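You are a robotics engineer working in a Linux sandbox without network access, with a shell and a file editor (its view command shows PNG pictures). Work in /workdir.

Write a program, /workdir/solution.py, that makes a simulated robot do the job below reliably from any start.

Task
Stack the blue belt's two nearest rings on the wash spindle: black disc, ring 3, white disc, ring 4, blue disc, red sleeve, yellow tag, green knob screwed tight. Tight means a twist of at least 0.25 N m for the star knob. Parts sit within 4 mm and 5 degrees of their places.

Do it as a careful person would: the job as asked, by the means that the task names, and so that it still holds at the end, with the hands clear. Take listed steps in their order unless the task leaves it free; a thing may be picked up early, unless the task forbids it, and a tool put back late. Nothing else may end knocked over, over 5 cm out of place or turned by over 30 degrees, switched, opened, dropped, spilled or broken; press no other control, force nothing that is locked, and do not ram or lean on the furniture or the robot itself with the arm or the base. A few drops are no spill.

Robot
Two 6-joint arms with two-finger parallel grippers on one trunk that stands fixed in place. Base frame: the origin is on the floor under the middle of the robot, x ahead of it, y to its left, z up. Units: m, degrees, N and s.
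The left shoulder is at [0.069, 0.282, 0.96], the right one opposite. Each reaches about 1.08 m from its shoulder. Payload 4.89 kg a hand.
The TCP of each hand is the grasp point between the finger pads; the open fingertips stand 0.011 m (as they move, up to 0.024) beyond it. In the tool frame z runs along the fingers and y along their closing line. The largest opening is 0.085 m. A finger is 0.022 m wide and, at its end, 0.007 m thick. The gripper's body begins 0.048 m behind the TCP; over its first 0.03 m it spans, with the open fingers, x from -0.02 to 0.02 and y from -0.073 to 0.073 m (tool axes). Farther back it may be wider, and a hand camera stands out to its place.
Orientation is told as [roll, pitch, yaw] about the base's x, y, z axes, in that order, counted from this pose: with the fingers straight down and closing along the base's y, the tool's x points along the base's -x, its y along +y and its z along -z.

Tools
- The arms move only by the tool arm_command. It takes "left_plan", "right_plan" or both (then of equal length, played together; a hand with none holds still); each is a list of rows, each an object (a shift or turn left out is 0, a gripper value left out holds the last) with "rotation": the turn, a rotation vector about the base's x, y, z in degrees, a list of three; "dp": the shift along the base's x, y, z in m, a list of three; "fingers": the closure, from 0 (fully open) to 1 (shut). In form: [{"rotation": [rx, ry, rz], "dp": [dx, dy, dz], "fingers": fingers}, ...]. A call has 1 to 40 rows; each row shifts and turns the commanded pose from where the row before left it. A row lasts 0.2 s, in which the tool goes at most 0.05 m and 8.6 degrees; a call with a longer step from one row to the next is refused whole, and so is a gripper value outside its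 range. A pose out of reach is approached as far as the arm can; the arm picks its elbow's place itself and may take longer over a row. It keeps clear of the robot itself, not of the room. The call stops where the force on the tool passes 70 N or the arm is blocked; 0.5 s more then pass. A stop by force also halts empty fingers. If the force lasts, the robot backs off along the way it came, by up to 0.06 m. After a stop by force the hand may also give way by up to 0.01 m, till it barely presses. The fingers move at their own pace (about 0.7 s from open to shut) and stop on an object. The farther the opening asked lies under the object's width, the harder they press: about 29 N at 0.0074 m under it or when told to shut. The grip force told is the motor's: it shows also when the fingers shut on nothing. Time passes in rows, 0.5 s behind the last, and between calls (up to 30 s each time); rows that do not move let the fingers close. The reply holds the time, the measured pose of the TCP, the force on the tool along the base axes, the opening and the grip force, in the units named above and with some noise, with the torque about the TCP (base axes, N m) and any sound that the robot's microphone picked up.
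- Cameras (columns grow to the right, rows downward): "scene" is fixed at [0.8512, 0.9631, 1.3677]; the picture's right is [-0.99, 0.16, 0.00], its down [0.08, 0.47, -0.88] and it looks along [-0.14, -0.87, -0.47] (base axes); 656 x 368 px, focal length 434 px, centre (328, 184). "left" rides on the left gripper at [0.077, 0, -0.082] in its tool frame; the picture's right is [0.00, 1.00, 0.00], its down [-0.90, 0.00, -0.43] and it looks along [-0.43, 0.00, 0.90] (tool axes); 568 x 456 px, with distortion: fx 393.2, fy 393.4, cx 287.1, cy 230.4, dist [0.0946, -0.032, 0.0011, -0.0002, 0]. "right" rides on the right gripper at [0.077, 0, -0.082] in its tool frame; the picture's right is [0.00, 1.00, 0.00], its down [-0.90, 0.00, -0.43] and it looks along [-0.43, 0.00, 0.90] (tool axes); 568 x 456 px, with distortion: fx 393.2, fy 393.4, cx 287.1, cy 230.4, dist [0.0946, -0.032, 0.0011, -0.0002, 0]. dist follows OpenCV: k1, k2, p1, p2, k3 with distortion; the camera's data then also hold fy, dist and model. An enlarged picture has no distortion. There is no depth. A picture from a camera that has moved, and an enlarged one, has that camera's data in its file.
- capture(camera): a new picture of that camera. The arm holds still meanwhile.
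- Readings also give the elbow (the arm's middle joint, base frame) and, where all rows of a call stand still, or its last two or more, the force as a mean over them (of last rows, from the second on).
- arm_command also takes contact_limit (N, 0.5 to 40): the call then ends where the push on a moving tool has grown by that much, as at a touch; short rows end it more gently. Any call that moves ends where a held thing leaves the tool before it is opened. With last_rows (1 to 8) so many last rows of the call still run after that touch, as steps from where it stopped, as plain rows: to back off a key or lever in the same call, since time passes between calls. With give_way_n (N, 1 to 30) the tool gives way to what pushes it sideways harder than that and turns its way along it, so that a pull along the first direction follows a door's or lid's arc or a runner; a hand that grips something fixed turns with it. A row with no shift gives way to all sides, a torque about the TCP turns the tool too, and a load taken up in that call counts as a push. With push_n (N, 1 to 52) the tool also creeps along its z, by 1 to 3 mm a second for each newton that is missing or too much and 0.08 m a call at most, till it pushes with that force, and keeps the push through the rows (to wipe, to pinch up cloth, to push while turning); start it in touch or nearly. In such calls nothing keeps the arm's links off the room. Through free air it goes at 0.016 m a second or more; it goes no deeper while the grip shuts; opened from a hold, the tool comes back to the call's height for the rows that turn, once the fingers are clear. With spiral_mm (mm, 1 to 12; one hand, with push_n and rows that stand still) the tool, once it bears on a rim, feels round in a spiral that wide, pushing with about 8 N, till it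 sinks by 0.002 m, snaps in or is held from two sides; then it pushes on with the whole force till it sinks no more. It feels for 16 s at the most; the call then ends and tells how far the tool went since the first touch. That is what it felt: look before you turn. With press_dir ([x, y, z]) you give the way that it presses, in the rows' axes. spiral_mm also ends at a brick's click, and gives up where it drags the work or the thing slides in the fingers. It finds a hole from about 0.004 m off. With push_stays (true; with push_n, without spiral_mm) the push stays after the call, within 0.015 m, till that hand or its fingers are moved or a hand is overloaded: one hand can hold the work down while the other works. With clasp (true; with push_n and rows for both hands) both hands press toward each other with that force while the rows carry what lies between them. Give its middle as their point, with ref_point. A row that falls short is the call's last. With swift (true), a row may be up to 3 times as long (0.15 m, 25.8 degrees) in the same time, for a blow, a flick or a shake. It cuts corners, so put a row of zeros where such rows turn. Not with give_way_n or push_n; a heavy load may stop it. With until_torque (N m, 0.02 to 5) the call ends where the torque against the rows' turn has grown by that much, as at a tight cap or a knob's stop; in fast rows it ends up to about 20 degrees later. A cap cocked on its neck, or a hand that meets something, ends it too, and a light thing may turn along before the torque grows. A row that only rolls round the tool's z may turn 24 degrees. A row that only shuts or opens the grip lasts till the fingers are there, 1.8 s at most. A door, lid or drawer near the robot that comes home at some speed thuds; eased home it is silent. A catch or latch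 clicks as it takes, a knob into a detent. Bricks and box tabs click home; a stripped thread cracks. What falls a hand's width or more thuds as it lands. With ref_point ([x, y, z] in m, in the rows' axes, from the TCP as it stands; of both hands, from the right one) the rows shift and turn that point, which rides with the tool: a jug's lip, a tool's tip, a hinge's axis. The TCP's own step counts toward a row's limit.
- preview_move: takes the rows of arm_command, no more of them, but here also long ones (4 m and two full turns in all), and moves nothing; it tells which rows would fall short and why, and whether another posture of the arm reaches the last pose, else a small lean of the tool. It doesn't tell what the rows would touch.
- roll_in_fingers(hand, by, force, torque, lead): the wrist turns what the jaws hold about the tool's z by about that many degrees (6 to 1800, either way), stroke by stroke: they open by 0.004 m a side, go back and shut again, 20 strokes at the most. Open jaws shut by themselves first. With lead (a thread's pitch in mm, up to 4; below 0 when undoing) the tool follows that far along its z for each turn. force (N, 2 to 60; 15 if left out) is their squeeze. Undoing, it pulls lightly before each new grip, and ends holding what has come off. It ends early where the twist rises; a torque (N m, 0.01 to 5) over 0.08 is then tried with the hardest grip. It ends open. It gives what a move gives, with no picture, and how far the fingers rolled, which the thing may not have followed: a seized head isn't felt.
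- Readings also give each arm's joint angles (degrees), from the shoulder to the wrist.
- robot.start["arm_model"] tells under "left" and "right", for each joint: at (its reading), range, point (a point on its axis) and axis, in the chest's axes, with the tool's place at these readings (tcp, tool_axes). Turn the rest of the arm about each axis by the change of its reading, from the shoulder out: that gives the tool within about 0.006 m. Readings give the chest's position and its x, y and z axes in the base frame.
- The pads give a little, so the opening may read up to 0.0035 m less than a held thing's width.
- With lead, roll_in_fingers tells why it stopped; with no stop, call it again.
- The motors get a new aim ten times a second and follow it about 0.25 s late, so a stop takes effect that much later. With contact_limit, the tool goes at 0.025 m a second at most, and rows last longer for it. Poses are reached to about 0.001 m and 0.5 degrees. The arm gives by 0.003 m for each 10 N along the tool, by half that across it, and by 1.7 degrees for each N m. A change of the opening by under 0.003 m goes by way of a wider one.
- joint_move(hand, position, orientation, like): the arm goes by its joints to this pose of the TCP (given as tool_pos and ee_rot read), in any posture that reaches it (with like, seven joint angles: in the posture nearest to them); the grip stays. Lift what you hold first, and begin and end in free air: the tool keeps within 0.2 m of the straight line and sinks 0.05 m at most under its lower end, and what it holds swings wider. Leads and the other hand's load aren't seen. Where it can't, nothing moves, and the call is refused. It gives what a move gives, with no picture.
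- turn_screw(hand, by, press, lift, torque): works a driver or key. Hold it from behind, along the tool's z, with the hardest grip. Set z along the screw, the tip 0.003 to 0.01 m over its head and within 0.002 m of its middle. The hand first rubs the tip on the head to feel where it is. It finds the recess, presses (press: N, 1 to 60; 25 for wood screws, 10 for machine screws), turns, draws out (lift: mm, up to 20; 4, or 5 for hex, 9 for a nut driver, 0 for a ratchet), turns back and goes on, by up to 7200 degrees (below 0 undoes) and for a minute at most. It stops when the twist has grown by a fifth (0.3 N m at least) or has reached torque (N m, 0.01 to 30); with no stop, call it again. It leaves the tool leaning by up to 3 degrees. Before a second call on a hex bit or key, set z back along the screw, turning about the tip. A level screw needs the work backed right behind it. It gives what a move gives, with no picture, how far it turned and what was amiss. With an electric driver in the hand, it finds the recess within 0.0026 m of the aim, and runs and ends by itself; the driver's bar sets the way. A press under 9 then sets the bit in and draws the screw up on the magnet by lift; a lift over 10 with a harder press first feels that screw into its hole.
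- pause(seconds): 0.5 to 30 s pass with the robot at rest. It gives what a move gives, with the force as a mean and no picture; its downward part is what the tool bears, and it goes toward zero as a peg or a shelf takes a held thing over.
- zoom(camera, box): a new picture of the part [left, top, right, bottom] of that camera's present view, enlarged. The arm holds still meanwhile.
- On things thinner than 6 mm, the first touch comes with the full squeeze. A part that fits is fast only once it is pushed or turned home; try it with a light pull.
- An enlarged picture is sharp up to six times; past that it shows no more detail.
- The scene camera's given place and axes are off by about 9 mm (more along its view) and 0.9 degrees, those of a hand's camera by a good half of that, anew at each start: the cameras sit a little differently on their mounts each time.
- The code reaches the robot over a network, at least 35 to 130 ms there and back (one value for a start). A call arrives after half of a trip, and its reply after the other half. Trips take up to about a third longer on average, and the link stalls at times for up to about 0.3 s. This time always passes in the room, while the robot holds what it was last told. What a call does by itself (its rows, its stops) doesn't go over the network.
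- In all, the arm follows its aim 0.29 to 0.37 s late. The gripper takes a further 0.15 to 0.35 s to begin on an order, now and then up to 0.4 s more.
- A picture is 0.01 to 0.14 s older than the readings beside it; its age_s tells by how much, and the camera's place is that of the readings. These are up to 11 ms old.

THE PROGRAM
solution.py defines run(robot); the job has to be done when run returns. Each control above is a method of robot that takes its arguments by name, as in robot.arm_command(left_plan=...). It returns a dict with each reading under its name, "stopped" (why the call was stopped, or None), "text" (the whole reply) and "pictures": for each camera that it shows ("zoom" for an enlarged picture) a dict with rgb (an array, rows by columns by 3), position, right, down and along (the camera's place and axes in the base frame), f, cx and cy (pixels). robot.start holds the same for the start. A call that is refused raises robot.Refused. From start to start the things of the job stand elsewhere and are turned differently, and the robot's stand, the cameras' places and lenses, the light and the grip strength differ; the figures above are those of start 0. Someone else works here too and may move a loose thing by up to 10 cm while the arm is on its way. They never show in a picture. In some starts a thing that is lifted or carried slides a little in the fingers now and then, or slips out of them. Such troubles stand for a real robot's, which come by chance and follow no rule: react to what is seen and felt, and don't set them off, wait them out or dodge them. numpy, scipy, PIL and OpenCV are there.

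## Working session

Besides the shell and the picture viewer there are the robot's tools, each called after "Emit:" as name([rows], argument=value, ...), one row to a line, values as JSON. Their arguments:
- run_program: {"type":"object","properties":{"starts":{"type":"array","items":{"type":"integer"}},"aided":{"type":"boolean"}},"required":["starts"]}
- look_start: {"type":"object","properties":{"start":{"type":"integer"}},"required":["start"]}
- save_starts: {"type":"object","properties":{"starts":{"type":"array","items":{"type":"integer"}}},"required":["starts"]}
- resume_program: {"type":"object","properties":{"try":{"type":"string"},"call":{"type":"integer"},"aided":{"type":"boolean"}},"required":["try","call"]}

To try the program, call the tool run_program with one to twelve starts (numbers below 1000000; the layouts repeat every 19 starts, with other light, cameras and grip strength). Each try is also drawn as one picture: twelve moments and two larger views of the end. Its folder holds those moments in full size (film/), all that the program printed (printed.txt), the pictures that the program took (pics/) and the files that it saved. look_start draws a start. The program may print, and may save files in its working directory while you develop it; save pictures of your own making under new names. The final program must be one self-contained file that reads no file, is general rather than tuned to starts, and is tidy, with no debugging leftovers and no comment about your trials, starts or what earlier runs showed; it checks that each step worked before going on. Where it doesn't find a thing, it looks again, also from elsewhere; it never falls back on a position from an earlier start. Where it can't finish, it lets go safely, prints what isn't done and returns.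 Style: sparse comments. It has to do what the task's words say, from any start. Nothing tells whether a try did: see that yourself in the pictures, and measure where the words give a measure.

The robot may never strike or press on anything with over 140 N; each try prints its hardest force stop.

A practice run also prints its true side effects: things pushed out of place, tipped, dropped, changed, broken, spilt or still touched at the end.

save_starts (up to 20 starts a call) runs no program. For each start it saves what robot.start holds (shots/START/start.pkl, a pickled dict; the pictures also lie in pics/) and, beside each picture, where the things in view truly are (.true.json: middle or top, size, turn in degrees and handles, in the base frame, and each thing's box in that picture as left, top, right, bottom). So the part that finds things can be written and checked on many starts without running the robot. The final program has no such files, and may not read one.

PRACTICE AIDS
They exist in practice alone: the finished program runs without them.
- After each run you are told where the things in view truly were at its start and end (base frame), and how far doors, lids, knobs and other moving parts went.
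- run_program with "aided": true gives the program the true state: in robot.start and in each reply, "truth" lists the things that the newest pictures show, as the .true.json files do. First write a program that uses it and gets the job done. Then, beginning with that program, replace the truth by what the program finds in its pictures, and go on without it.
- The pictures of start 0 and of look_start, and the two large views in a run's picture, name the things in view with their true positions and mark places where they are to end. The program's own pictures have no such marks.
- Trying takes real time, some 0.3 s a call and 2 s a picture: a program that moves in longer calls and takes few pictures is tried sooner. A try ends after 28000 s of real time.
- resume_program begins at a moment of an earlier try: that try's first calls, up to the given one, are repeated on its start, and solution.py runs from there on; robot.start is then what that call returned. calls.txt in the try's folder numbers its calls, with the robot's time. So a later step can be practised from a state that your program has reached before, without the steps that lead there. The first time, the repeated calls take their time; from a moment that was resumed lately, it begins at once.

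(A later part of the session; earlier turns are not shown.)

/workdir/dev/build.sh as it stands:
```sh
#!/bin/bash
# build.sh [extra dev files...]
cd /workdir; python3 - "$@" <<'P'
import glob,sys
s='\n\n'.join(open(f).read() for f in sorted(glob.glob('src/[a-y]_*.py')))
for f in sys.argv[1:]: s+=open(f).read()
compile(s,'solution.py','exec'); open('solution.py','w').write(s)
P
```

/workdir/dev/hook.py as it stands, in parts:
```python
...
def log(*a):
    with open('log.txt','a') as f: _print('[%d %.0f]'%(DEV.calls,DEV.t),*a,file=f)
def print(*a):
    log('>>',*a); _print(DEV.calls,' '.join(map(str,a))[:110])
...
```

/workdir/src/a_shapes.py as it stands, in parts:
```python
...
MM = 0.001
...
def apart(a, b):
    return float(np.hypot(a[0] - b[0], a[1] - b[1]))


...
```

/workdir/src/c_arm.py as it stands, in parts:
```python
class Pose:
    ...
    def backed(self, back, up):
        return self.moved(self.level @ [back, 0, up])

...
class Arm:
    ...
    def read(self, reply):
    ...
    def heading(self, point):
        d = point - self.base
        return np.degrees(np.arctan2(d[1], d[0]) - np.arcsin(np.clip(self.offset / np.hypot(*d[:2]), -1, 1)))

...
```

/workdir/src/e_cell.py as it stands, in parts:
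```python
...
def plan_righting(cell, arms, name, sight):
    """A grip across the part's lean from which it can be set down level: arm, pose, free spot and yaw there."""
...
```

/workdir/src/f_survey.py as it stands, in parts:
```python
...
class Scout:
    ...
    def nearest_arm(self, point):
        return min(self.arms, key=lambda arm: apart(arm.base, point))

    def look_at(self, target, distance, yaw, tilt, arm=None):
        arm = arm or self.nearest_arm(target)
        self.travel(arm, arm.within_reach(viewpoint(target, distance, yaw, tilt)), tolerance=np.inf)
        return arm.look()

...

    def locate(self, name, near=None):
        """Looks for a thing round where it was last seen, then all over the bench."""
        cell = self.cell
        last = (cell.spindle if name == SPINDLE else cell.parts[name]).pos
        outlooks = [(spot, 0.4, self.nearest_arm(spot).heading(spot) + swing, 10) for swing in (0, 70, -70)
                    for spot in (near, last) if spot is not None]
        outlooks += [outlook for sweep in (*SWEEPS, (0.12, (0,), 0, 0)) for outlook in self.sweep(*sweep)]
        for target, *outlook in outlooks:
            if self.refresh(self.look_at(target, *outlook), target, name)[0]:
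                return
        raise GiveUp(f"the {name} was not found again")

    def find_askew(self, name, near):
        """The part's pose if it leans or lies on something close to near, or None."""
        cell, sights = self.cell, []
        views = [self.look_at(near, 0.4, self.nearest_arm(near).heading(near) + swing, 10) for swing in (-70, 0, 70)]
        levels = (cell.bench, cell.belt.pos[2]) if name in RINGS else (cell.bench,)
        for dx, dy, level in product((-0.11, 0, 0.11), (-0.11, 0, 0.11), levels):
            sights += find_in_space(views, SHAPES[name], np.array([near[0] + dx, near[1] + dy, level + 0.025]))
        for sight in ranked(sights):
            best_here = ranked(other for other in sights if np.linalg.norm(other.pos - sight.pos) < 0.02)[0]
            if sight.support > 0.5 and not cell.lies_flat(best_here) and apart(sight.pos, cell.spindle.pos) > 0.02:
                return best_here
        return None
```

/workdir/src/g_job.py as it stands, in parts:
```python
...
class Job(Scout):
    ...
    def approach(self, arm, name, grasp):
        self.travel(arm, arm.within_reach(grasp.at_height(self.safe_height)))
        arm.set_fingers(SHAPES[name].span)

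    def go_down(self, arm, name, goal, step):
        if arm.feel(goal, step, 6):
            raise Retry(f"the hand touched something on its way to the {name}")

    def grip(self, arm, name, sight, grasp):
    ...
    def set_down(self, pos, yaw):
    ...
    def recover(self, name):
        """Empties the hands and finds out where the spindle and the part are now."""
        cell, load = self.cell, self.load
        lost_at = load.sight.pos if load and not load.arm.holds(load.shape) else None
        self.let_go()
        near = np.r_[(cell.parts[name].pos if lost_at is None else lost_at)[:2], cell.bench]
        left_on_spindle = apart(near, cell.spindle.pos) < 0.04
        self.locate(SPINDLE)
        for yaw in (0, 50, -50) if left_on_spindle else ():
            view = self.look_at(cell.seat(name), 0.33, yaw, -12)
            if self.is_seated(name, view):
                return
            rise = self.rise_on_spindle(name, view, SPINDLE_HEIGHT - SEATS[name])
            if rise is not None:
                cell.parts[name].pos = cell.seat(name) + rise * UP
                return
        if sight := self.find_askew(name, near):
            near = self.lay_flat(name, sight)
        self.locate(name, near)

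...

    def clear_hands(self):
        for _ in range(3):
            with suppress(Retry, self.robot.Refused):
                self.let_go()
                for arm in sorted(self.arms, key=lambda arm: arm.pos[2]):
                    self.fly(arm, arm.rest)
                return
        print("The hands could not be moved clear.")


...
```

Emit:
run_program(starts=[0,1,2,5,7,11], aided=true)

```text
start 0: the program ran to its end; ended at 1231 s after 440 calls; force stops 0; side effects: none; picture: runs/024_start0/film.png
truly, at the start (base frame, m): wash spindle middle [0.756, -0.109, 0.874], turned 116.0 degrees; black disc middle [0.605, 0.231, 0.809], turned -125.0 degrees; white disc middle [0.688, 0.065, 0.815], turned -25.0 degrees; blue disc middle [0.738, 0.184, 0.816], turned 145.0 degrees; red sleeve middle [0.689, 0.284, 0.81], turned 128.0 degrees; yellow lot tag middle [0.673, 0.451, 0.805], turned -177.0 degrees; steel ring middle [0.938, -0.208, 0.893], turned -17.0 degrees; steel ring middle [1.045, -0.21, 0.893], turned -65.0 degrees; star knob middle [0.788, 0.357, 0.811], turned 154.0 degrees; bench scale tare button middle [0.874, 0.465, 0.819], slid to -0.0 (shut 0.0, open 0.002); steel ring middle [0.909, 0.343, 0.818], turned -90.0 degrees; gauge block drawer middle [0.753, 0.43, 0.687], slid to 0.0 (shut 0.0, open 0.36)
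truly, at the end (base frame, m): 
truly, parts that move: bench scale tare button slides from 0 (shut) to 2 (open) mm: -0 at the start, -0 to -0 on the way, -0 at the end; gauge block drawer slides from 0 (shut) to 360 (open) mm: 0 at the start, 0 to 0 on the way, 0 at the end; demagnetiser pulse button slides from 0 (shut) to 4 (open) mm: -0 at the start, -0 to -0 on the way, -0 at the end; ramp roller turns from 0 (shut) to 360 (open) degrees: 0 at the start, 0 to 0 on the way, 0 at the end; ramp roller turns from 0 (shut) to 360 (open) degrees: 0 at the start, 0 to 0 on the way, 0 at the end; ramp roller turns from 0 (shut) to 360 (open) degrees: 0 at the start, 0 to 0 on the way, 0 at the end; height gauge zero button slides from 0 (shut) to 4 (open) mm: -0 at the start, -0 to -0 on the way, -0 at the end

start 1: the program ran to its end; ended at 1229 s after 458 calls; force stops 0; side effects: none; picture: runs/024_start1/film.png
truly, at the start (base frame, m): wash spindle middle [0.666, -0.019, 0.874], turned 170.0 degrees; black disc middle [0.491, 0.167, 0.809], turned -22.0 degrees; white disc middle [0.635, 0.144, 0.815], turned -82.0 degrees; blue disc middle [0.628, 0.322, 0.816], turned -95.0 degrees; red sleeve middle [0.602, 0.487, 0.81], turned 148.0 degrees; yellow lot tag middle [0.518, 0.418, 0.805], turned 68.0 degrees; steel ring middle [0.797, -0.151, 0.893], turned -19.0 degrees; steel ring middle [0.904, -0.163, 0.893], turned -69.0 degrees; star knob middle [0.539, 0.261, 0.811], turned -78.0 degrees; steel ring middle [0.759, 0.393, 0.818], turned -90.0 degrees; bench scale tare button middle [0.724, 0.515, 0.819], slid to -0.0 (shut 0.0, open 0.002); parts tray middle [0.805, 0.3, 0.809], turned -90.0 degrees; steel ring middle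 [0.852, 0.3, 0.818], turned -22.0 degrees; steel ring middle [0.852, 0.393, 0.818], turned -39.0 degrees; bench scale middle [0.81, 0.57, 0.809], turned -90.0 degrees; demagnetiser pulse button middle [0.968, 0.368, 0.856], slid to -0.0 (shut 0.0, open 0.004)
truly, at the end (base frame, m): wash spindle middle [0.666, -0.019, 0.874], turned 170.0 degrees; black disc middle [0.52, 0.086, 0.809], turned -19.0 degrees; white disc middle [0.629, 0.182, 0.818], turned -82.0 degrees; blue disc middle [0.664, 0.233, 0.816], turned -108.0 degrees; red sleeve middle [0.611, 0.227, 0.81], turned 88.0 degrees; yellow lot tag middle [0.555, 0.32, 0.805], turned 53.0 degrees; steel ring middle [0.789, -0.144, 0.893], turned -18.0 degrees; steel ring middle [0.731, -0.006, 0.828], turned 94.0 degrees; star knob middle [0.539, 0.261, 0.811], turned -77.0 degrees
truly, parts that move: bench scale tare button slides from 0 (shut) to 2 (open) mm: -0 at the start, -0 to -0 on the way, -0 at the end; demagnetiser pulse button slides from 0 (shut) to 4 (open) mm: -0 at the start, -0 to -0 on the way, -0 at the end; gauge block drawer slides from 0 (shut) to 360 (open) mm: 0 at the start, 0 to 0 on the way, 0 at the end; gauge platen slides from 0 (shut) to 55 (open) mm: -0 at the start, -0 to -0 on the way, -0 at the end

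start 2: the program ran to its end; ended at 1210 s after 452 calls; force stops 0; side effects: none; picture: runs/024_start2/film.png
truly, at the start (base frame, m): wash spindle middle [0.717, -0.145, 0.874], turned 43.0 degrees; black disc middle [0.69, 0.084, 0.809], turned -142.0 degrees; white disc middle [0.805, -0.007, 0.815], turned -15.0 degrees; blue disc middle [0.734, 0.216, 0.816], turned -123.0 degrees; red sleeve middle [0.597, 0.332, 0.81], turned -170.0 degrees; yellow lot tag middle [0.606, 0.223, 0.805], turned -92.0 degrees; steel ring middle [0.901, -0.257, 0.893], turned -18.0 degrees; steel ring middle [0.995, -0.261, 0.893], turned -65.0 degrees; star knob middle [0.693, 0.349, 0.811], turned 105.0 degrees; bench scale tare button middle [0.824, 0.415, 0.819], slid to -0.0 (shut 0.0, open 0.002); steel ring middle [0.859, 0.293, 0.818], turned -90.0 degrees; bench scale middle [0.91, 0.47, 0.809], turned -90.0 degrees; steel ring middle [0.952, 0.293, 0.818], turned -39.0 degrees; parts tray middle [0.905, 0.2, 0.809], turned -90.0 degrees; steel ring middle [0.952, 0.2, 0.818], turned -22.0 degrees
truly, at the end (base frame, m): wash spindle middle [0.717, -0.145, 0.874], turned 43.0 degrees; black disc middle [0.661, 0.13, 0.809], turned -55.0 degrees; white disc middle [0.791, -0.031, 0.815], turned -42.0 degrees; blue disc middle [0.731, 0.17, 0.816], turned -129.0 degrees; red sleeve middle [0.684, -0.018, 0.81], turned 4.0 degrees; yellow lot tag middle [0.691, 0.261, 0.805], turned 75.0 degrees; steel ring middle [0.901, -0.257, 0.893], turned -17.0 degrees; steel ring middle [0.7, -0.015, 0.813], turned 160.0 degrees; star knob middle [0.693, 0.349, 0.811], turned 105.0 degrees
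truly, parts that move: bench scale tare button slides from 0 (shut) to 2 (open) mm: -0 at the start, -0 to -0 on the way, -0 at the end; gauge block drawer slides from 0 (shut) to 360 (open) mm: 0 at the start, 0 to 0 on the way, 0 at the end; demagnetiser pulse button slides from 0 (shut) to 4 (open) mm: -0 at the start, -0 to -0 on the way, -0 at the end; demagnetiser switch turns from 0 (shut) to 60 (open) degrees: 0 at the start, 0 to 0 on the way, 0 at the end

start 5: the program ran to its end; ended at 1168 s after 465 calls; force stops 0; side effects: none; picture: runs/024_start5/film.png
truly, at the start (base frame, m): wash spindle middle [0.654, -0.13, 0.874], turned 141.0 degrees; black disc middle [0.572, 0.27, 0.809], turned 152.0 degrees; white disc middle [0.586, 0.067, 0.815], turned 83.0 degrees; blue disc middle [0.69, 0.181, 0.816], turned -71.0 degrees; red sleeve middle [0.55, 0.368, 0.81], turned 86.0 degrees; yellow lot tag middle [0.542, 0.174, 0.805], turned -109.0 degrees; steel ring middle [0.829, -0.273, 0.893], turned 12.0 degrees; steel ring middle [0.945, -0.26, 0.893], turned -65.0 degrees; star knob middle [0.693, 0.372, 0.811], turned -46.0 degrees; bench scale tare button middle [0.774, 0.415, 0.819], slid to -0.0 (shut 0.0, open 0.002); steel ring middle [0.809, 0.293, 0.818], turned -90.0 degrees
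truly, at the end (base frame, m): wash spindle middle [0.735, -0.186, 0.874], turned 138.0 degrees; black disc middle [0.591, 0.255, 0.809], turned -77.0 degrees; white disc middle [0.624, -0.002, 0.815], turned 68.0 degrees; blue disc middle [0.676, 0.045, 0.816], turned -83.0 degrees; red sleeve middle [0.733, -0.093, 0.81], turned -35.0 degrees; yellow lot tag middle [0.602, 0.136, 0.805], turned -114.0 degrees; steel ring middle [1.002, -0.434, 0.889], turned -24.0 degrees; star knob middle [0.693, 0.372, 0.811], turned -46.0 degrees
truly, parts that move: bench scale tare button slides from 0 (shut) to 2 (open) mm: -0 at the start, -0 to -0 on the way, -0 at the end; gauge block drawer slides from 0 (shut) to 360 (open) mm: 0 at the start, 0 to 0 on the way, 0 at the end; demagnetiser pulse button slides from 0 (shut) to 4 (open) mm: -0 at the start, -0 to -0 on the way, -0 at the end; height gauge zero button slides from 0 (shut) to 4 (open) mm: -0 at the start, -0 to -0 on the way, -0 at the end; gauge platen slides from 0 (shut) to 55 (open) mm: -0 at the start, -0 to -0 on the way, -0 at the end; height gauge lever turns from 0 (shut) to 60 (open) degrees: -0 at the start, -0 to -0 on the way, -0 at the end

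start 7: the program ran to its end; ended at 1223 s after 494 calls; force stops 0; side effects: none; picture: runs/024_start7/film.png
truly, at the start (base frame, m): wash spindle middle [0.614, -0.048, 0.874], turned -45.0 degrees; black disc middle [0.586, 0.156, 0.809], turned 57.0 degrees; white disc middle [0.77, 0.047, 0.815], turned -84.0 degrees; blue disc middle [0.655, 0.27, 0.816], turned -114.0 degrees; red sleeve middle [0.496, 0.164, 0.81], turned -20.0 degrees; yellow lot tag middle [0.56, 0.328, 0.805], turned 83.0 degrees; steel ring middle [0.851, -0.203, 0.893], turned -20.0 degrees; steel ring middle [0.977, -0.205, 0.893], turned -68.0 degrees; star knob middle [0.581, 0.401, 0.811], turned 12.0 degrees; bench scale tare button middle [0.774, 0.465, 0.819], slid to -0.0 (shut 0.0, open 0.002); steel ring middle [0.809, 0.343, 0.818], turned -90.0 degrees; bench scale middle [0.86, 0.52, 0.809], turned -90.0 degrees; steel ring middle [0.902, 0.343, 0.818], turned -39.0 degrees; gauge block drawer middle [0.653, 0.43, 0.687], slid to 0.0 (shut 0.0, open 0.36); parts tray middle [0.855, 0.25, 0.809], turned -90.0 degrees; steel ring middle [0.902, 0.25, 0.818], turned -22.0 degrees
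truly, at the end (base frame, m): wash spindle middle [0.614, -0.048, 0.874], turned -45.0 degrees; black disc middle [0.622, 0.063, 0.809], turned 82.0 degrees; white disc middle [0.778, 0.046, 0.815], turned -73.0 degrees; blue disc middle [0.672, 0.118, 0.816], turned -109.0 degrees; red sleeve middle [0.686, 0.018, 0.81], turned -27.0 degrees; yellow lot tag middle [0.706, -0.03, 0.805], turned 164.0 degrees; steel ring middle [0.851, -0.203, 0.893], turned -20.0 degrees; steel ring middle [0.86, -0.188, 0.919], turned -63.0 degrees; star knob middle [0.581, 0.401, 0.811], turned 12.0 degrees
truly, parts that move: bench scale tare button slides from 0 (shut) to 2 (open) mm: -0 at the start, -0 to -0 on the way, -0 at the end; gauge block drawer slides from 0 (shut) to 360 (open) mm: 0 at the start, 0 to 0 on the way, 0 at the end; demagnetiser pulse button slides from 0 (shut) to 4 (open) mm: -0 at the start, -0 to -0 on the way, -0 at the end; gauge platen slides from 0 (shut) to 55 (open) mm: -0 at the start, -0 to -0 on the way, -0 at the end; demagnetiser switch turns from 0 (shut) to 60 (open) degrees: 0 at the start, 0 to 0 on the way, 0 at the end

start 11: the program ran to its end; ended at 1249 s after 481 calls; force stops 0; side effects: none; picture: runs/024_start11/film.png
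truly, at the start (base frame, m): wash spindle middle [0.578, -0.097, 0.874], turned -93.0 degrees; black disc middle [0.507, 0.095, 0.809], turned 145.0 degrees; white disc middle [0.625, 0.077, 0.815], turned 130.0 degrees; blue disc middle [0.481, 0.362, 0.816], turned 180.0 degrees; red sleeve middle [0.618, 0.308, 0.81], turned -163.0 degrees; yellow lot tag middle [0.631, 0.429, 0.805], turned -141.0 degrees; steel ring middle [0.796, -0.21, 0.893], turned -23.0 degrees; steel ring middle [0.917, -0.216, 0.893], turned -65.0 degrees; star knob middle [0.502, 0.269, 0.811], turned -54.0 degrees; steel ring middle [0.759, 0.343, 0.818], turned -90.0 degrees; bench scale tare button middle [0.724, 0.465, 0.819], slid to -0.0 (shut 0.0, open 0.002); parts tray middle [0.805, 0.25, 0.809], turned -90.0 degrees
truly, at the end (base frame, m): 
truly, parts that move: bench scale tare button slides from 0 (shut) to 2 (open) mm: -0 at the start, -0 to -0 on the way, -0 at the end; gauge block drawer slides from 0 (shut) to 360 (open) mm: 0 at the start, 0 to 0 on the way, 0 at the end; demagnetiser pulse button slides from 0 (shut) to 4 (open) mm: -0 at the start, -0 to -0 on the way, -0 at the end; gauge platen slides from 0 (shut) to 55 (open) mm: -0 at the start, -0 to -0 on the way, -0 at the end
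```

```bash
cd /workdir; cat > dev/t37.py <<'P'
import glob,re,sys
for f in sorted(glob.glob('runs/%s*/log.txt'%sys.argv[1])):
    L=open(f).read().split('\n'); blocks=[]; cur=[]
    for l in L:
        if ' TAKE ' in l: cur=[]
        cur.append(l)
        if 'RESULT' in l: blocks.append(cur); cur=[]
    plain=0
    for b in blocks:
        t='\n'.join(b)
        m=re.search(r'RESULT .* True err \[(.*), (.*), (.*)\] tilt (\d+)',b[-1])
        good=m and max(abs(float(m[i])) for i in (1,2,3))<2.5 and m[4] in('0','180','1')
        if good and 'RIGHTING' not in t and 'retry' not in t: plain+=1; continue
        print('==',f[5:-8],'GOOD' if good else 'BAD')
        for l in b:
            if re.search('DROP|askew|RIGHTING|retry|giveup|RESULT|load sup|touch|trouble (?!.*purpose)',l) and 'purpose' not in l: print('   ',re.sub(r'^\[(\d+) \d+\] *',r'\1 ',l)[:135])
    print(f[5:-8],'plain',plain,'of',len(blocks))
P
python3 dev/t37.py 024
```

```text
== 024_start0 BAD
    69 DROP red sleeve row 12 h 68 moved [78.8, -204.1]
    85 askew red sleeve ('0.67', 'slant 90', [769.3, 117.7, 811.9], 'err [-0.0, -0.3, -1.0] tilt 90')
    85 RIGHTING red sleeve None
    91 RESULT red sleeve True err [-5.8, -3.8, -3.6] tilt 90
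== 024_start0 GOOD
    103 DROP ring 4 row 9 h 171 moved [-186.8, 13.8]
    115 askew ring 4 ('0.51', 'slant 2', [938.3, -201.3, 904.2], 'err [0.1, 1.3, -1.8] tilt 0')
    115 RIGHTING ring 4 ('right', 270, 30, [684.2, 339.5, 799.4], np.int64(-110))
    124 load sup 0.95 shift [0.8, 0.2, -2.4] y 0.2 tilt 28.2 err [-0.3, -0.6, -0.9] tilt 2
    126 touch h -0.5 off [-72.6, 449.1] lim 4
    132 RESULT ring 4 True err [-0.2, -0.6, -0.6] tilt 0
== 024_start0 GOOD
    164 trouble red sleeve the red sleeve is not where it was
    175 askew red sleeve ('0.68', 'slant 90', [786.4, 107.6, 813.8], 'err [-0.4, -0.6, 0.7] tilt 90')
    175 RIGHTING red sleeve ('left', 331, -30, [673.5, 450.9, 799.4], np.int64(70))
    185 load sup 0.87 shift [-0.1, 0.1, -0.6] y 0.1 tilt 59.2 err [-0.6, 0.2, -0.6] tilt 1
    187 touch h 0.4 off [-83.7, 561.1] lim 4
    192 RESULT red sleeve True err [-0.3, -0.5, -0.6] tilt 0
== 024_start0 GOOD
    233 DROP ring 3 row 14 h 170 moved [-204.0, 103.7]
    257 askew ring 3 ('0.51', 'slant 29', [801.3, -140.2, 815.9], 'err [-1.0, 0.1, -0.7] tilt 24')
    257 RIGHTING ring 3 ('right', 154, 1, [619.1, 240.3, 799.4], np.int64(-110))
    269 load sup 0.90 shift [1.3, 0.0, -1.8] y 0.0 tilt 29.4 err [-0.5, -1.9, -2.7] tilt 4
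    271 touch h -2.0 off [-137.1, 348.8] lim 4
    277 RESULT ring 3 True err [-0.4, -2.1, -0.6] tilt 0
== 024_start0 GOOD
    291 DROP blue disc row 10 h 168 moved [-21.0, -135.2]
    304 askew blue disc ('0.77', 'slant 41', [721.8, 86.7, 816.2], 'err [-0.2, -0.2, 0.0] tilt 40')
    304 RIGHTING blue disc ('left', 210, -11, [777.4, 201.7, 799.4], np.int64(-160))
    313 load sup 0.80 shift [-0.5, -0.4, -0.6] y -0.4 tilt 29.4 err [0.5, 0.7, -1.2] tilt 1
    315 touch h 0.6 off [20.3, 310.5] lim 4
    320 RESULT blue disc True err [-0.0, 0.5, -0.8] tilt 0
== 024_start0 BAD
    357 DROP red sleeve row 12 h 50 moved [57.1, -229.9]
    373 askew red sleeve ('0.68', 'slant 86', [760.1, 269.1, 812.1], 'err [0.9, -0.1, -0.3] tilt 90')
    373 RIGHTING red sleeve ('left', 209, -26, [673.5, 450.9, 799.4], np.int64(70))
    385 load sup 0.84 shift [1.6, 0.5, -1.1] y 0.5 tilt 61.6 err [-0.7, 0.2, 0.3] tilt 177
    387 touch h 1.0 off [-83.0, 561.4] lim 4
    392 RESULT red sleeve True err [-0.4, -0.5, -33.6] tilt 177
== 024_start0 BAD
    404 DROP ring 4 row 9 h 79 moved [2.6, -162.3]
    419 askew ring 4 ('0.67', 'slant 13', [685.7, 254.6, 819.8], 'err [68.5, 14.3, 19.5] tilt 0')
    419 RIGHTING ring 4 ('left', 195, 47, [687.3, 357.5, 799.4], np.int64(130))
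    429 load sup 0.90 shift [-0.1, -0.3, -1.4] y -0.3 tilt 60.8 err [2.5, 14.8, 33.8] tilt 0
    431 touch h 0.7 off [-69.3, 468.2] lim 4
    436 RESULT ring 4 True err [3.3, 18.2, -0.6] tilt 0
024_start0 plain 3 of 10
== 024_start1 BAD
    96 DROP ring 4 row 14 h 169 moved [-256.0, 136.4]
    120 askew ring 4 ('0.51', 'slant 82', [582.3, -4.6, 814.4], 'err [-136.0, -0.8, -11.7] tilt 156')
    120 RIGHTING ring 4 None
    174 giveup ring 4 the ring 4 was not found again
    174 RESULT ring 4 False err [-148.7, 1.4, -15.8] tilt 156
== 024_start1 GOOD
    185 DROP yellow tag row 13 h 39 moved [24.3, -256.0]
    201 askew yellow tag ('0.76', 'slant 40', [532.8, 238.0, 814.3], 'err [-0.2, 0.9, -0.9] tilt 42')
    201 RIGHTING yellow tag ('left', 72, 5, [554.8, 385.8, 799.2], np.int64(75))
    210 load sup 0.74 shift [-0.1, -0.0, 0.5] y -0.0 tilt 44.9 err [0.1, -0.2, -0.1] tilt 1
    212 touch h 0.4 off [-110.9, 404.8] lim 4
    217 RESULT yellow tag True err [-0.1, -0.6, -0.8] tilt 0
== 024_start1 GOOD
    280 DROP ring 3 row 7 h 169 moved [-75.3, 47.1]
    294 askew ring 3 ('0.60', 'slant 26', [725.4, -7.1, 814.5], 'err [-0.0, -0.2, -1.8] tilt 156')
    294 RIGHTING ring 3 None
    296 RESULT ring 3 True err [-0.2, -0.4, -0.9] tilt 0
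== 024_start1 BAD
    334 DROP white disc row 10 h 168 moved [-20.7, -59.0]
    348 askew white disc None
    350 RESULT white disc True err [-0.5, 0.9, -3.7] tilt 7
024_start1 plain 8 of 12
== 024_start11 GOOD
    102 DROP ring 4 row 13 h 172 moved [-239.1, 10.6]
    114 askew ring 4 ('0.70', 'slant 29', [756.4, -210.6, 898.4], 'err [-0.9, -0.9, -1.3] tilt 31')
    114 RIGHTING ring 4 ('right', 3, 16, [594.4, 317.1, 799.6], np.int64(-105))
    126 load sup 0.89 shift [0.8, 0.1, -1.1] y 0.1 tilt 45.1 err [0.3, 0.1, -1.4] tilt 2
    128 touch h -0.8 off [17.5, 414.4] lim 4
    134 RESULT ring 4 True err [-0.5, 0.2, -0.4] tilt 0
== 024_start11 GOOD
    144 DROP yellow tag row 12 h 49 moved [-3.0, -231.2]
    160 askew yellow tag ('0.70', 'slant 8', [662.4, 259.0, 800.3], 'err [0.0, -0.4, 0.2] tilt 180')
    160 RIGHTING yellow tag None
    162 RESULT yellow tag True err [0.4, -1.0, -0.4] tilt 180
== 024_start11 GOOD
    175 DROP red sleeve row 13 h 140 moved [34.2, -146.2]
    191 askew red sleeve ('0.68', 'slant 1', [627.8, 73.1, 830.1], 'err [0.0, -0.8, 0.1] tilt 0')
    191 RIGHTING red sleeve ('left', 0, 0, [561.7, 201.7, 799.6], np.int64(-160))
    201 load sup 0.84 shift [1.5, 0.3, -1.1] y 0.3 tilt -0.6 err [-0.6, -0.8, -1.4] tilt 1
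    203 touch h -0.3 off [-15.1, 298.6] lim 4
    208 RESULT red sleeve True err [-1.1, -0.6, -0.4] tilt 0
== 024_start11 GOOD
    268 DROP blue disc row 12 h 100 moved [40.7, -229.0]
    283 askew blue disc ('0.65', 'slant 31', [501.4, 195.4, 811.1], 'err [-0.2, -1.4, -2.4] tilt 31')
    283 RIGHTING blue disc ('left', 275, -31, [631.5, 428.3, 799.6], np.int64(-140))
    294 load sup 0.68 shift [0.3, 0.4, 1.2] y 0.4 tilt -0.9 err [-0.7, -1.0, -1.3] tilt 1
    296 touch h 0.1 off [54.4, 525.1] lim 4
    301 RESULT blue disc True err [-0.6, -1.0, -0.7] tilt 0
== 024_start11 BAD
    370 DROP ring 4 row 7 h 50 moved [16.8, -127.7]
    386 askew ring 4 None
    434 RESULT ring 4 True err [-1.7, -1.5, -5.4] tilt 8
== 024_start11 BAD
    447 DROP yellow tag row 14 h 171 moved [-43.0, -206.8]
    461 askew yellow tag ('0.61', 'slant 11', [672.1, 89.2, 802.0], 'err [0.1, -0.8, 1.9] tilt 180')
    461 RIGHTING yellow tag ('left', 270, 49, [567.0, 348.3, 799.6], np.int64(-155))
    470 load sup 0.49 shift [-0.7, 0.4, -4.7] y 0.4 tilt 60.3 err [-0.6, -1.1, -3.4] tilt 168
    472 touch h -2.4 off [-11.8, 444.4] lim 4
    477 RESULT yellow tag True err [-2.7, -1.7, -36.4] tilt 168
024_start11 plain 5 of 11
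== 024_start2 GOOD
    99 DROP ring 4 row 7 h 170 moved [-128.8, 73.0]
    111 askew ring 4 ('0.78', 'slant 30', [927.2, -228.3, 899.1], 'err [-0.3, 0.3, -0.6] tilt 30')
    111 RIGHTING ring 4 ('right', 225, 15, [679.1, -22.2, 799.3], np.int64(95))
    122 load sup 0.87 shift [0.8, -0.3, 0.0] y -0.3 tilt 45.3 err [0.4, 0.1, -0.8] tilt 0
    124 touch h 0.3 off [-38.2, 122.4] lim 4
    129 RESULT ring 4 True err [-0.3, 0.5, -0.7] tilt 0
== 024_start2 GOOD
    140 DROP yellow tag row 12 h 66 moved [49.3, -178.6]
    156 askew yellow tag ('0.84', 'slant 10', [639.5, 90.8, 802.6], 'err [-0.4, 0.8, -0.5] tilt 9')
    156 RIGHTING yellow tag ('left', 359, 5, [664.5, 274.6, 799.3], np.int64(-80))
    165 load sup 0.67 shift [1.3, -0.4, -0.8] y -0.4 tilt 14.4 err [-0.4, -0.5, -1.8] tilt 3
    167 touch h -0.5 off [-51.9, 419.1] lim 4
    172 RESULT yellow tag True err [0.0, -0.8, -0.7] tilt 0
== 024_start2 GOOD
    215 DROP black disc row 12 h 171 moved [-12.5, -129.3]
    227 askew black disc ('0.81', 'slant 0', [680.0, 8.2, 825.2], 'err [-1.0, 0.3, -0.8] tilt 0')
    227 RIGHTING black disc ('left', 90, 15, [661.5, 131.0, 799.3], np.int64(-170))
    238 load sup 0.70 shift [0.1, -0.0, 0.7] y -0.0 tilt 15.1 err [-0.9, 0.0, 0.2] tilt 0
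    240 touch h 0.6 off [-55.1, 275.4] lim 4
    245 RESULT black disc True err [-0.1, 0.4, -0.7] tilt 0
== 024_start2 GOOD
    313 DROP white disc row 11 h 169 moved [-87.2, -28.7]
    326 askew white disc ('0.73', 'slant 36', [734.0, -65.9, 813.6], 'err [0.0, 0.5, -1.3] tilt 37')
    326 RIGHTING white disc ('left', 227, 9, [789.9, -29.7, 799.3], np.int64(-175))
    337 load sup 0.85 shift [1.6, -0.6, 0.7] y -0.6 tilt 45.4 err [-0.3, 0.3, 0.3] tilt 1
    339 touch h 1.1 off [74.7, 114.7] lim 4
    345 RESULT white disc True err [-0.3, 0.8, -0.7] tilt 0
== 024_start2 GOOD
    415 DROP yellow tag row 12 h 138 moved [-3.3, -219.2]
    430 askew yellow tag ('0.79', 'slant 1', [659.1, 139.9, 818.9], 'err [-0.8, 0.8, 0.9] tilt 0')
    430 RIGHTING yellow tag ('left', 0, 0, [691.0, 260.8, 799.3], np.int64(-110))
    441 load sup 0.65 shift [1.1, -0.6, -1.1] y -0.6 tilt -0.6 err [-0.6, -0.1, -0.6] tilt 1
    443 touch h 0.4 off [-25.0, 405.9] lim 4
    448 RESULT yellow tag True err [-0.1, -0.0, -0.7] tilt 0
024_start2 plain 6 of 11
== 024_start5 GOOD
    65 DROP red sleeve row 9 h 61 moved [16.4, -165.7]
    80 askew red sleeve ('0.71', 'slant 1', [559.8, 276.2, 818.0], 'err [1.0, 0.2, 0.0] tilt 0')
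    80 RIGHTING red sleeve ('left', 0, 0, [645.5, -61.7, 799.3], np.int64(-180))
    90 load sup 0.82 shift [-0.3, 0.1, -1.2] y 0.1 tilt -1.0 err [-0.4, 0.1, -0.5] tilt 1
    92 touch h -0.2 off [-89.4, 124.4] lim 4
    98 RESULT red sleeve True err [-0.9, -0.3, -0.7] tilt 0
== 024_start5 BAD
    110 DROP ring 4 row 10 h 169 moved [-154.9, 61.1]
    122 askew ring 4 None
    176 giveup ring 4 the ring 4 was not found again
    176 RESULT ring 4 False err [116.2, 12.4, -0.7] tilt 0
== 024_start5 GOOD
    187 DROP yellow tag row 12 h 50 moved [50.0, -218.8]
    202 askew yellow tag ('0.82', 'slant 22', [579.1, 13.4, 808.1], 'err [0.4, -0.4, -1.3] tilt 25')
    202 RIGHTING yellow tag ('left', 68, 8, [598.2, 369.0, 799.3], np.int64(-145))
    211 load sup 0.80 shift [0.3, 0.1, 0.9] y 0.1 tilt 30.2 err [0.3, -0.2, -0.0] tilt 2
    213 touch h 0.8 off [-137.3, 555.0] lim 4
    218 RESULT yellow tag True err [1.2, 0.2, -0.7] tilt 0
== 024_start5 GOOD
    258 DROP black disc row 14 h 48 moved [37.0, -263.0]
    273 askew black disc ('0.83', 'slant 0', [598.4, 80.6, 828.6], 'err [0.4, 0.7, -1.4] tilt 0')
    273 RIGHTING black disc ('left', 50, 15, [592.0, 254.8, 799.3], np.int64(-160))
    283 load sup 0.66 shift [-0.5, 0.1, 0.9] y 0.1 tilt 15.5 err [0.6, 0.2, -0.5] tilt 0
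    285 touch h 0.6 off [-144.0, 441.3] lim 4
    290 RESULT black disc True err [0.5, -0.5, -0.7] tilt 0
== 024_start5 GOOD
    301 DROP ring 3 row 10 h 170 moved [-97.2, 93.9]
    325 askew ring 3 ('0.52', 'slant 83', [678.9, -230.9, 813.8], 'err [-176.4, -90.4, 2.3] tilt 0')
    325 RIGHTING ring 3 None
    327 RESULT ring 3 True err [1.0, -0.9, -0.7] tilt 0
== 024_start5 GOOD
    428 DROP yellow tag row 11 h 39 moved [13.9, -225.5]
    444 askew yellow tag ('0.89', 'slant 33', [615.2, 229.9, 812.7], 'err [0.1, -0.0, 0.9] tilt 33')
    444 RIGHTING yellow tag ('left', -47, 63, [601.6, 137.2, 799.3], np.int64(-170))
    454 load sup 0.79 shift [-0.7, -0.2, -1.3] y -0.2 tilt 29.9 err [0.8, 0.3, -0.3] tilt 0
    456 touch h -0.0 off [-133.0, 324.0] lim 4
    461 RESULT yellow tag True err [0.6, 1.0, -0.7] tilt 0
024_start5 plain 4 of 10
== 024_start7 GOOD
    68 DROP red sleeve row 7 h 119 moved [65.0, -61.2]
    83 askew red sleeve ('0.74', 'slant 90', [582.0, 90.6, 813.7], 'err [-0.9, -0.4, 0.8] tilt 90')
    83 RIGHTING red sleeve ('left', 85, -30, [677.1, 102.2, 799.2], np.int64(120))
    97 load sup 0.98 shift [-0.4, 0.8, -0.0] y 0.8 tilt 59.6 err [-0.7, 0.3, 1.1] tilt 179
    99 touch h 1.2 off [63.3, 150.0] lim 4
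    104 RESULT red sleeve True err [-1.0, -0.8, -0.8] tilt 180
== 024_start7 BAD
    116 DROP ring 4 row 9 h 149 moved [-194.2, 30.6]
    130 askew ring 4 None
    184 giveup ring 4 the ring 4 was not found again
    184 RESULT ring 4 False err [118.7, -17.0, -26.7] tilt 0
== 024_start7 BAD
    257 DROP black disc row 12 h 170 moved [-15.0, -132.7]
    270 askew black disc None
    323 giveup black disc the black disc was not found again
    323 RESULT black disc False err [-38.0, 93.2, -0.8] tilt 180
024_start7 plain 8 of 11
```

```bash
cd /workdir; grep -c "RIGHTING.*(" runs/024*/log.txt; python3 - <<'P'
def sub(f,a,b):
    s=open(f).read(); assert s.count(a)==1,(f,a,s.count(a)); open(f,'w').write(s.replace(a,b))
s=open('src/g_job.py').read()
a=s.index('        if sight := self.find_askew(name, near):'); b=s.index('    def clear_hands')
open('src/g_job.py','w').write(s[:a]+'''        self.lay_flat(name, near)
        self.locate(name, near)

    def lay_flat(self, name, near):
        """Moves the part to a free spot if it lies askew and a hand can get at it."""
        sight = self.find_askew(name, near)
        if sight and (plan := plan_righting(self.cell, self.arms, name, sight)):
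            arm, grasp, spot, yaw = plan
            self.cell.parts[name].pos = np.r_[sight.pos[:2], self.cell.bench]
            self.approach(arm, name, grasp)
            self.go_down(arm, name, grasp.backed(0, 0.05), 5 * MM)
            self.grip(arm, name, sight, grasp)
            self.set_down(spot, yaw)

'''+s[b:])
sub('src/f_survey.py','''        outlooks = [(spot, 0.4, self.nearest_arm(spot).heading(spot) + swing, 10) for swing in (0, 70, -70)
                    for spot in (near, last) if spot is not None]
''','''        spots = [last] if near is None or apart(near, last) < 0.03 else [last, near]
        outlooks = [self.outlook(spot, swing) for swing in (0, 70, -70) for spot in spots]
''')
sub('src/f_survey.py','''        views = [self.look_at(near, 0.4, self.nearest_arm(near).heading(near) + swing, 10) for swing in (-70, 0, 70)]
''','''        views = [self.look_at(*self.outlook(near, swing)) for swing in (-70, 0, 70)]
''')
sub('src/f_survey.py','''    def locate(self,''','''    def outlook(self, spot, swing):
        return spot, 0.4, self.nearest_arm(spot).heading(spot) + swing, 10

    def locate(self,''')
P
sed -n '/def refresh/,$p' src/f_survey.py
```

```text
runs/024_start0/log.txt:6
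runs/024_start1/log.txt:1
runs/024_start11/log.txt:4
runs/024_start2/log.txt:5
runs/024_start5/log.txt:4
runs/024_start7/log.txt:1
    def refresh(self, view, target, wanted):
        """Notes the things that have moved. Tells whether the wanted one is seen and whether any has moved."""
        seen, moved = False, False
        for name, known in [(SPINDLE, self.cell.spindle), *self.cell.parts.items()]:
            sight = self.search_view(view, name, known, target, np.inf if name == wanted else 0.13)
            if sight and np.linalg.norm(sight.pos - known.pos) > 5 * MM:
                if view.covers(self.shape(name), sight.pos) < 0.6:
                    continue
                known.pos, known.rot, moved = sight.pos, sight.rot, True
            seen |= bool(sight) and name == wanted
        return seen, moved

    def search_view(self, view, name, known, target, reach):
        """The best match for a thing round target and within reach of its known place, or None."""
        cell, shape = self.cell, self.shape(name)
        in_place = find_again(view, shape, known)
        if (in_place and in_place.support > 0.6) or apart(known.pos, target) > reach + 0.25:
            return in_place
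        sights = [sight for sight in find(view, shape, np.r_[target[:2], cell.bench], 0.22)
                  if cell.on_open_bench(sight.pos)]
        if name in RINGS:
            sights += [sight for sight in find(view, shape, np.r_[target[:2], cell.belt.pos[2]], 0.22)
                       if cell.on_belt(sight.pos) and (sight.pos - known.pos) @ cell.belt.rot[:, 0] < 0.12]
        others = [part.pos for other, part in cell.parts.items() if other != name and SHAPES[other] is shape]
        others += [] if name == SPINDLE else [cell.spindle.pos]
        sights = [sight for sight in sights
                  if apart(sight.pos, known.pos) < reach and all(apart(sight.pos, pos) > 0.04 for pos in others)]
        return max(filter(None, [in_place, *sights]), key=lambda sight: sight.support, default=None)

    def outlook(self, spot, swing):
        return spot, 0.4, self.nearest_arm(spot).heading(spot) + swing, 10

    def locate(self, name, near=None):
        """Looks for a thing round where it was last seen, then all over the bench."""
        cell = self.cell
        last = (cell.spindle if name == SPINDLE else cell.parts[name]).pos
        spots = [last] if near is None or apart(near, last) < 0.03 else [last, near]
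        outlooks = [self.outlook(spot, swing) for swing in (0, 70, -70) for spot in spots]
        outlooks += [outlook for sweep in (*SWEEPS, (0.12, (0,), 0, 0)) for outlook in self.sweep(*sweep)]
        for target, *outlook in outlooks:
            if self.refresh(self.look_at(target, *outlook), target, name)[0]:
                return
        raise GiveUp(f"the {name} was not found again")

    def find_askew(self, name, near):
        """The part's pose if it leans or lies on something close to near, or None."""
        cell, sights = self.cell, []
        views = [self.look_at(*self.outlook(near, swing)) for swing in (-70, 0, 70)]
        levels = (cell.bench, cell.belt.pos[2]) if name in RINGS else (cell.bench,)
        for dx, dy, level in product((-0.11, 0, 0.11), (-0.11, 0, 0.11), levels):
            sights += find_in_space(views, SHAPES[name], np.array([near[0] + dx, near[1] + dy, level + 0.025]))
        for sight in ranked(sights):
            best_here = ranked(other for other in sights if np.linalg.norm(other.pos - sight.pos) < 0.02)[0]
            if sight.support > 0.5 and not cell.lies_flat(best_here) and apart(sight.pos, cell.spindle.pos) > 0.02:
                return best_here
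        return None
```

```bash
cd /workdir; sed -i 's/else \[last, near\]/else [near, last]/' src/f_survey.py; dev/build.sh; python3 - <<'P'
import ast,re,collections
s=open('solution.py').read(); t=ast.parse(s)
defs=[n.name for n in ast.walk(t) if isinstance(n,(ast.FunctionDef,ast.ClassDef))]+[x.id for n in t.body if isinstance(n,ast.Assign) for x in ast.walk(n.targets[0]) if isinstance(x,ast.Name)]
print([d for d in defs if len(re.findall(r'\b'+d+r'\b',s))<2])
attrs=collections.Counter((n.attr,type(n.ctx).__name__) for n in ast.walk(t) if isinstance(n,ast.Attribute))
print([a for a,c in attrs if c=='Store' and not attrs[a,'Load']])
for f in ast.walk(t):
    if isinstance(f,ast.FunctionDef):
        st={n.id for n in ast.walk(f) if isinstance(n,ast.Name) and isinstance(n.ctx,ast.Store)}|{a.arg for a in f.args.args}; ld={n.id for n in ast.walk(f) if isinstance(n,ast.Name) and isinstance(n.ctx,ast.Load)}
        if st-ld-{'_','self'}: print(f.name,st-ld-{'_','self'})
print([(i+1,len(l)) for i,l in enumerate(s.split('\n')) if len(l)>120], len(s.split('\n')))
P
dev/build.sh dev/hook.py dev/x2.py; cp -r src dev/src_025
```

```text
[]
[]
[(130, 121), (145, 124), (182, 121), (357, 121), (543, 121), (673, 124), (945, 123), (951, 124), (1264, 121)] 1419
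```

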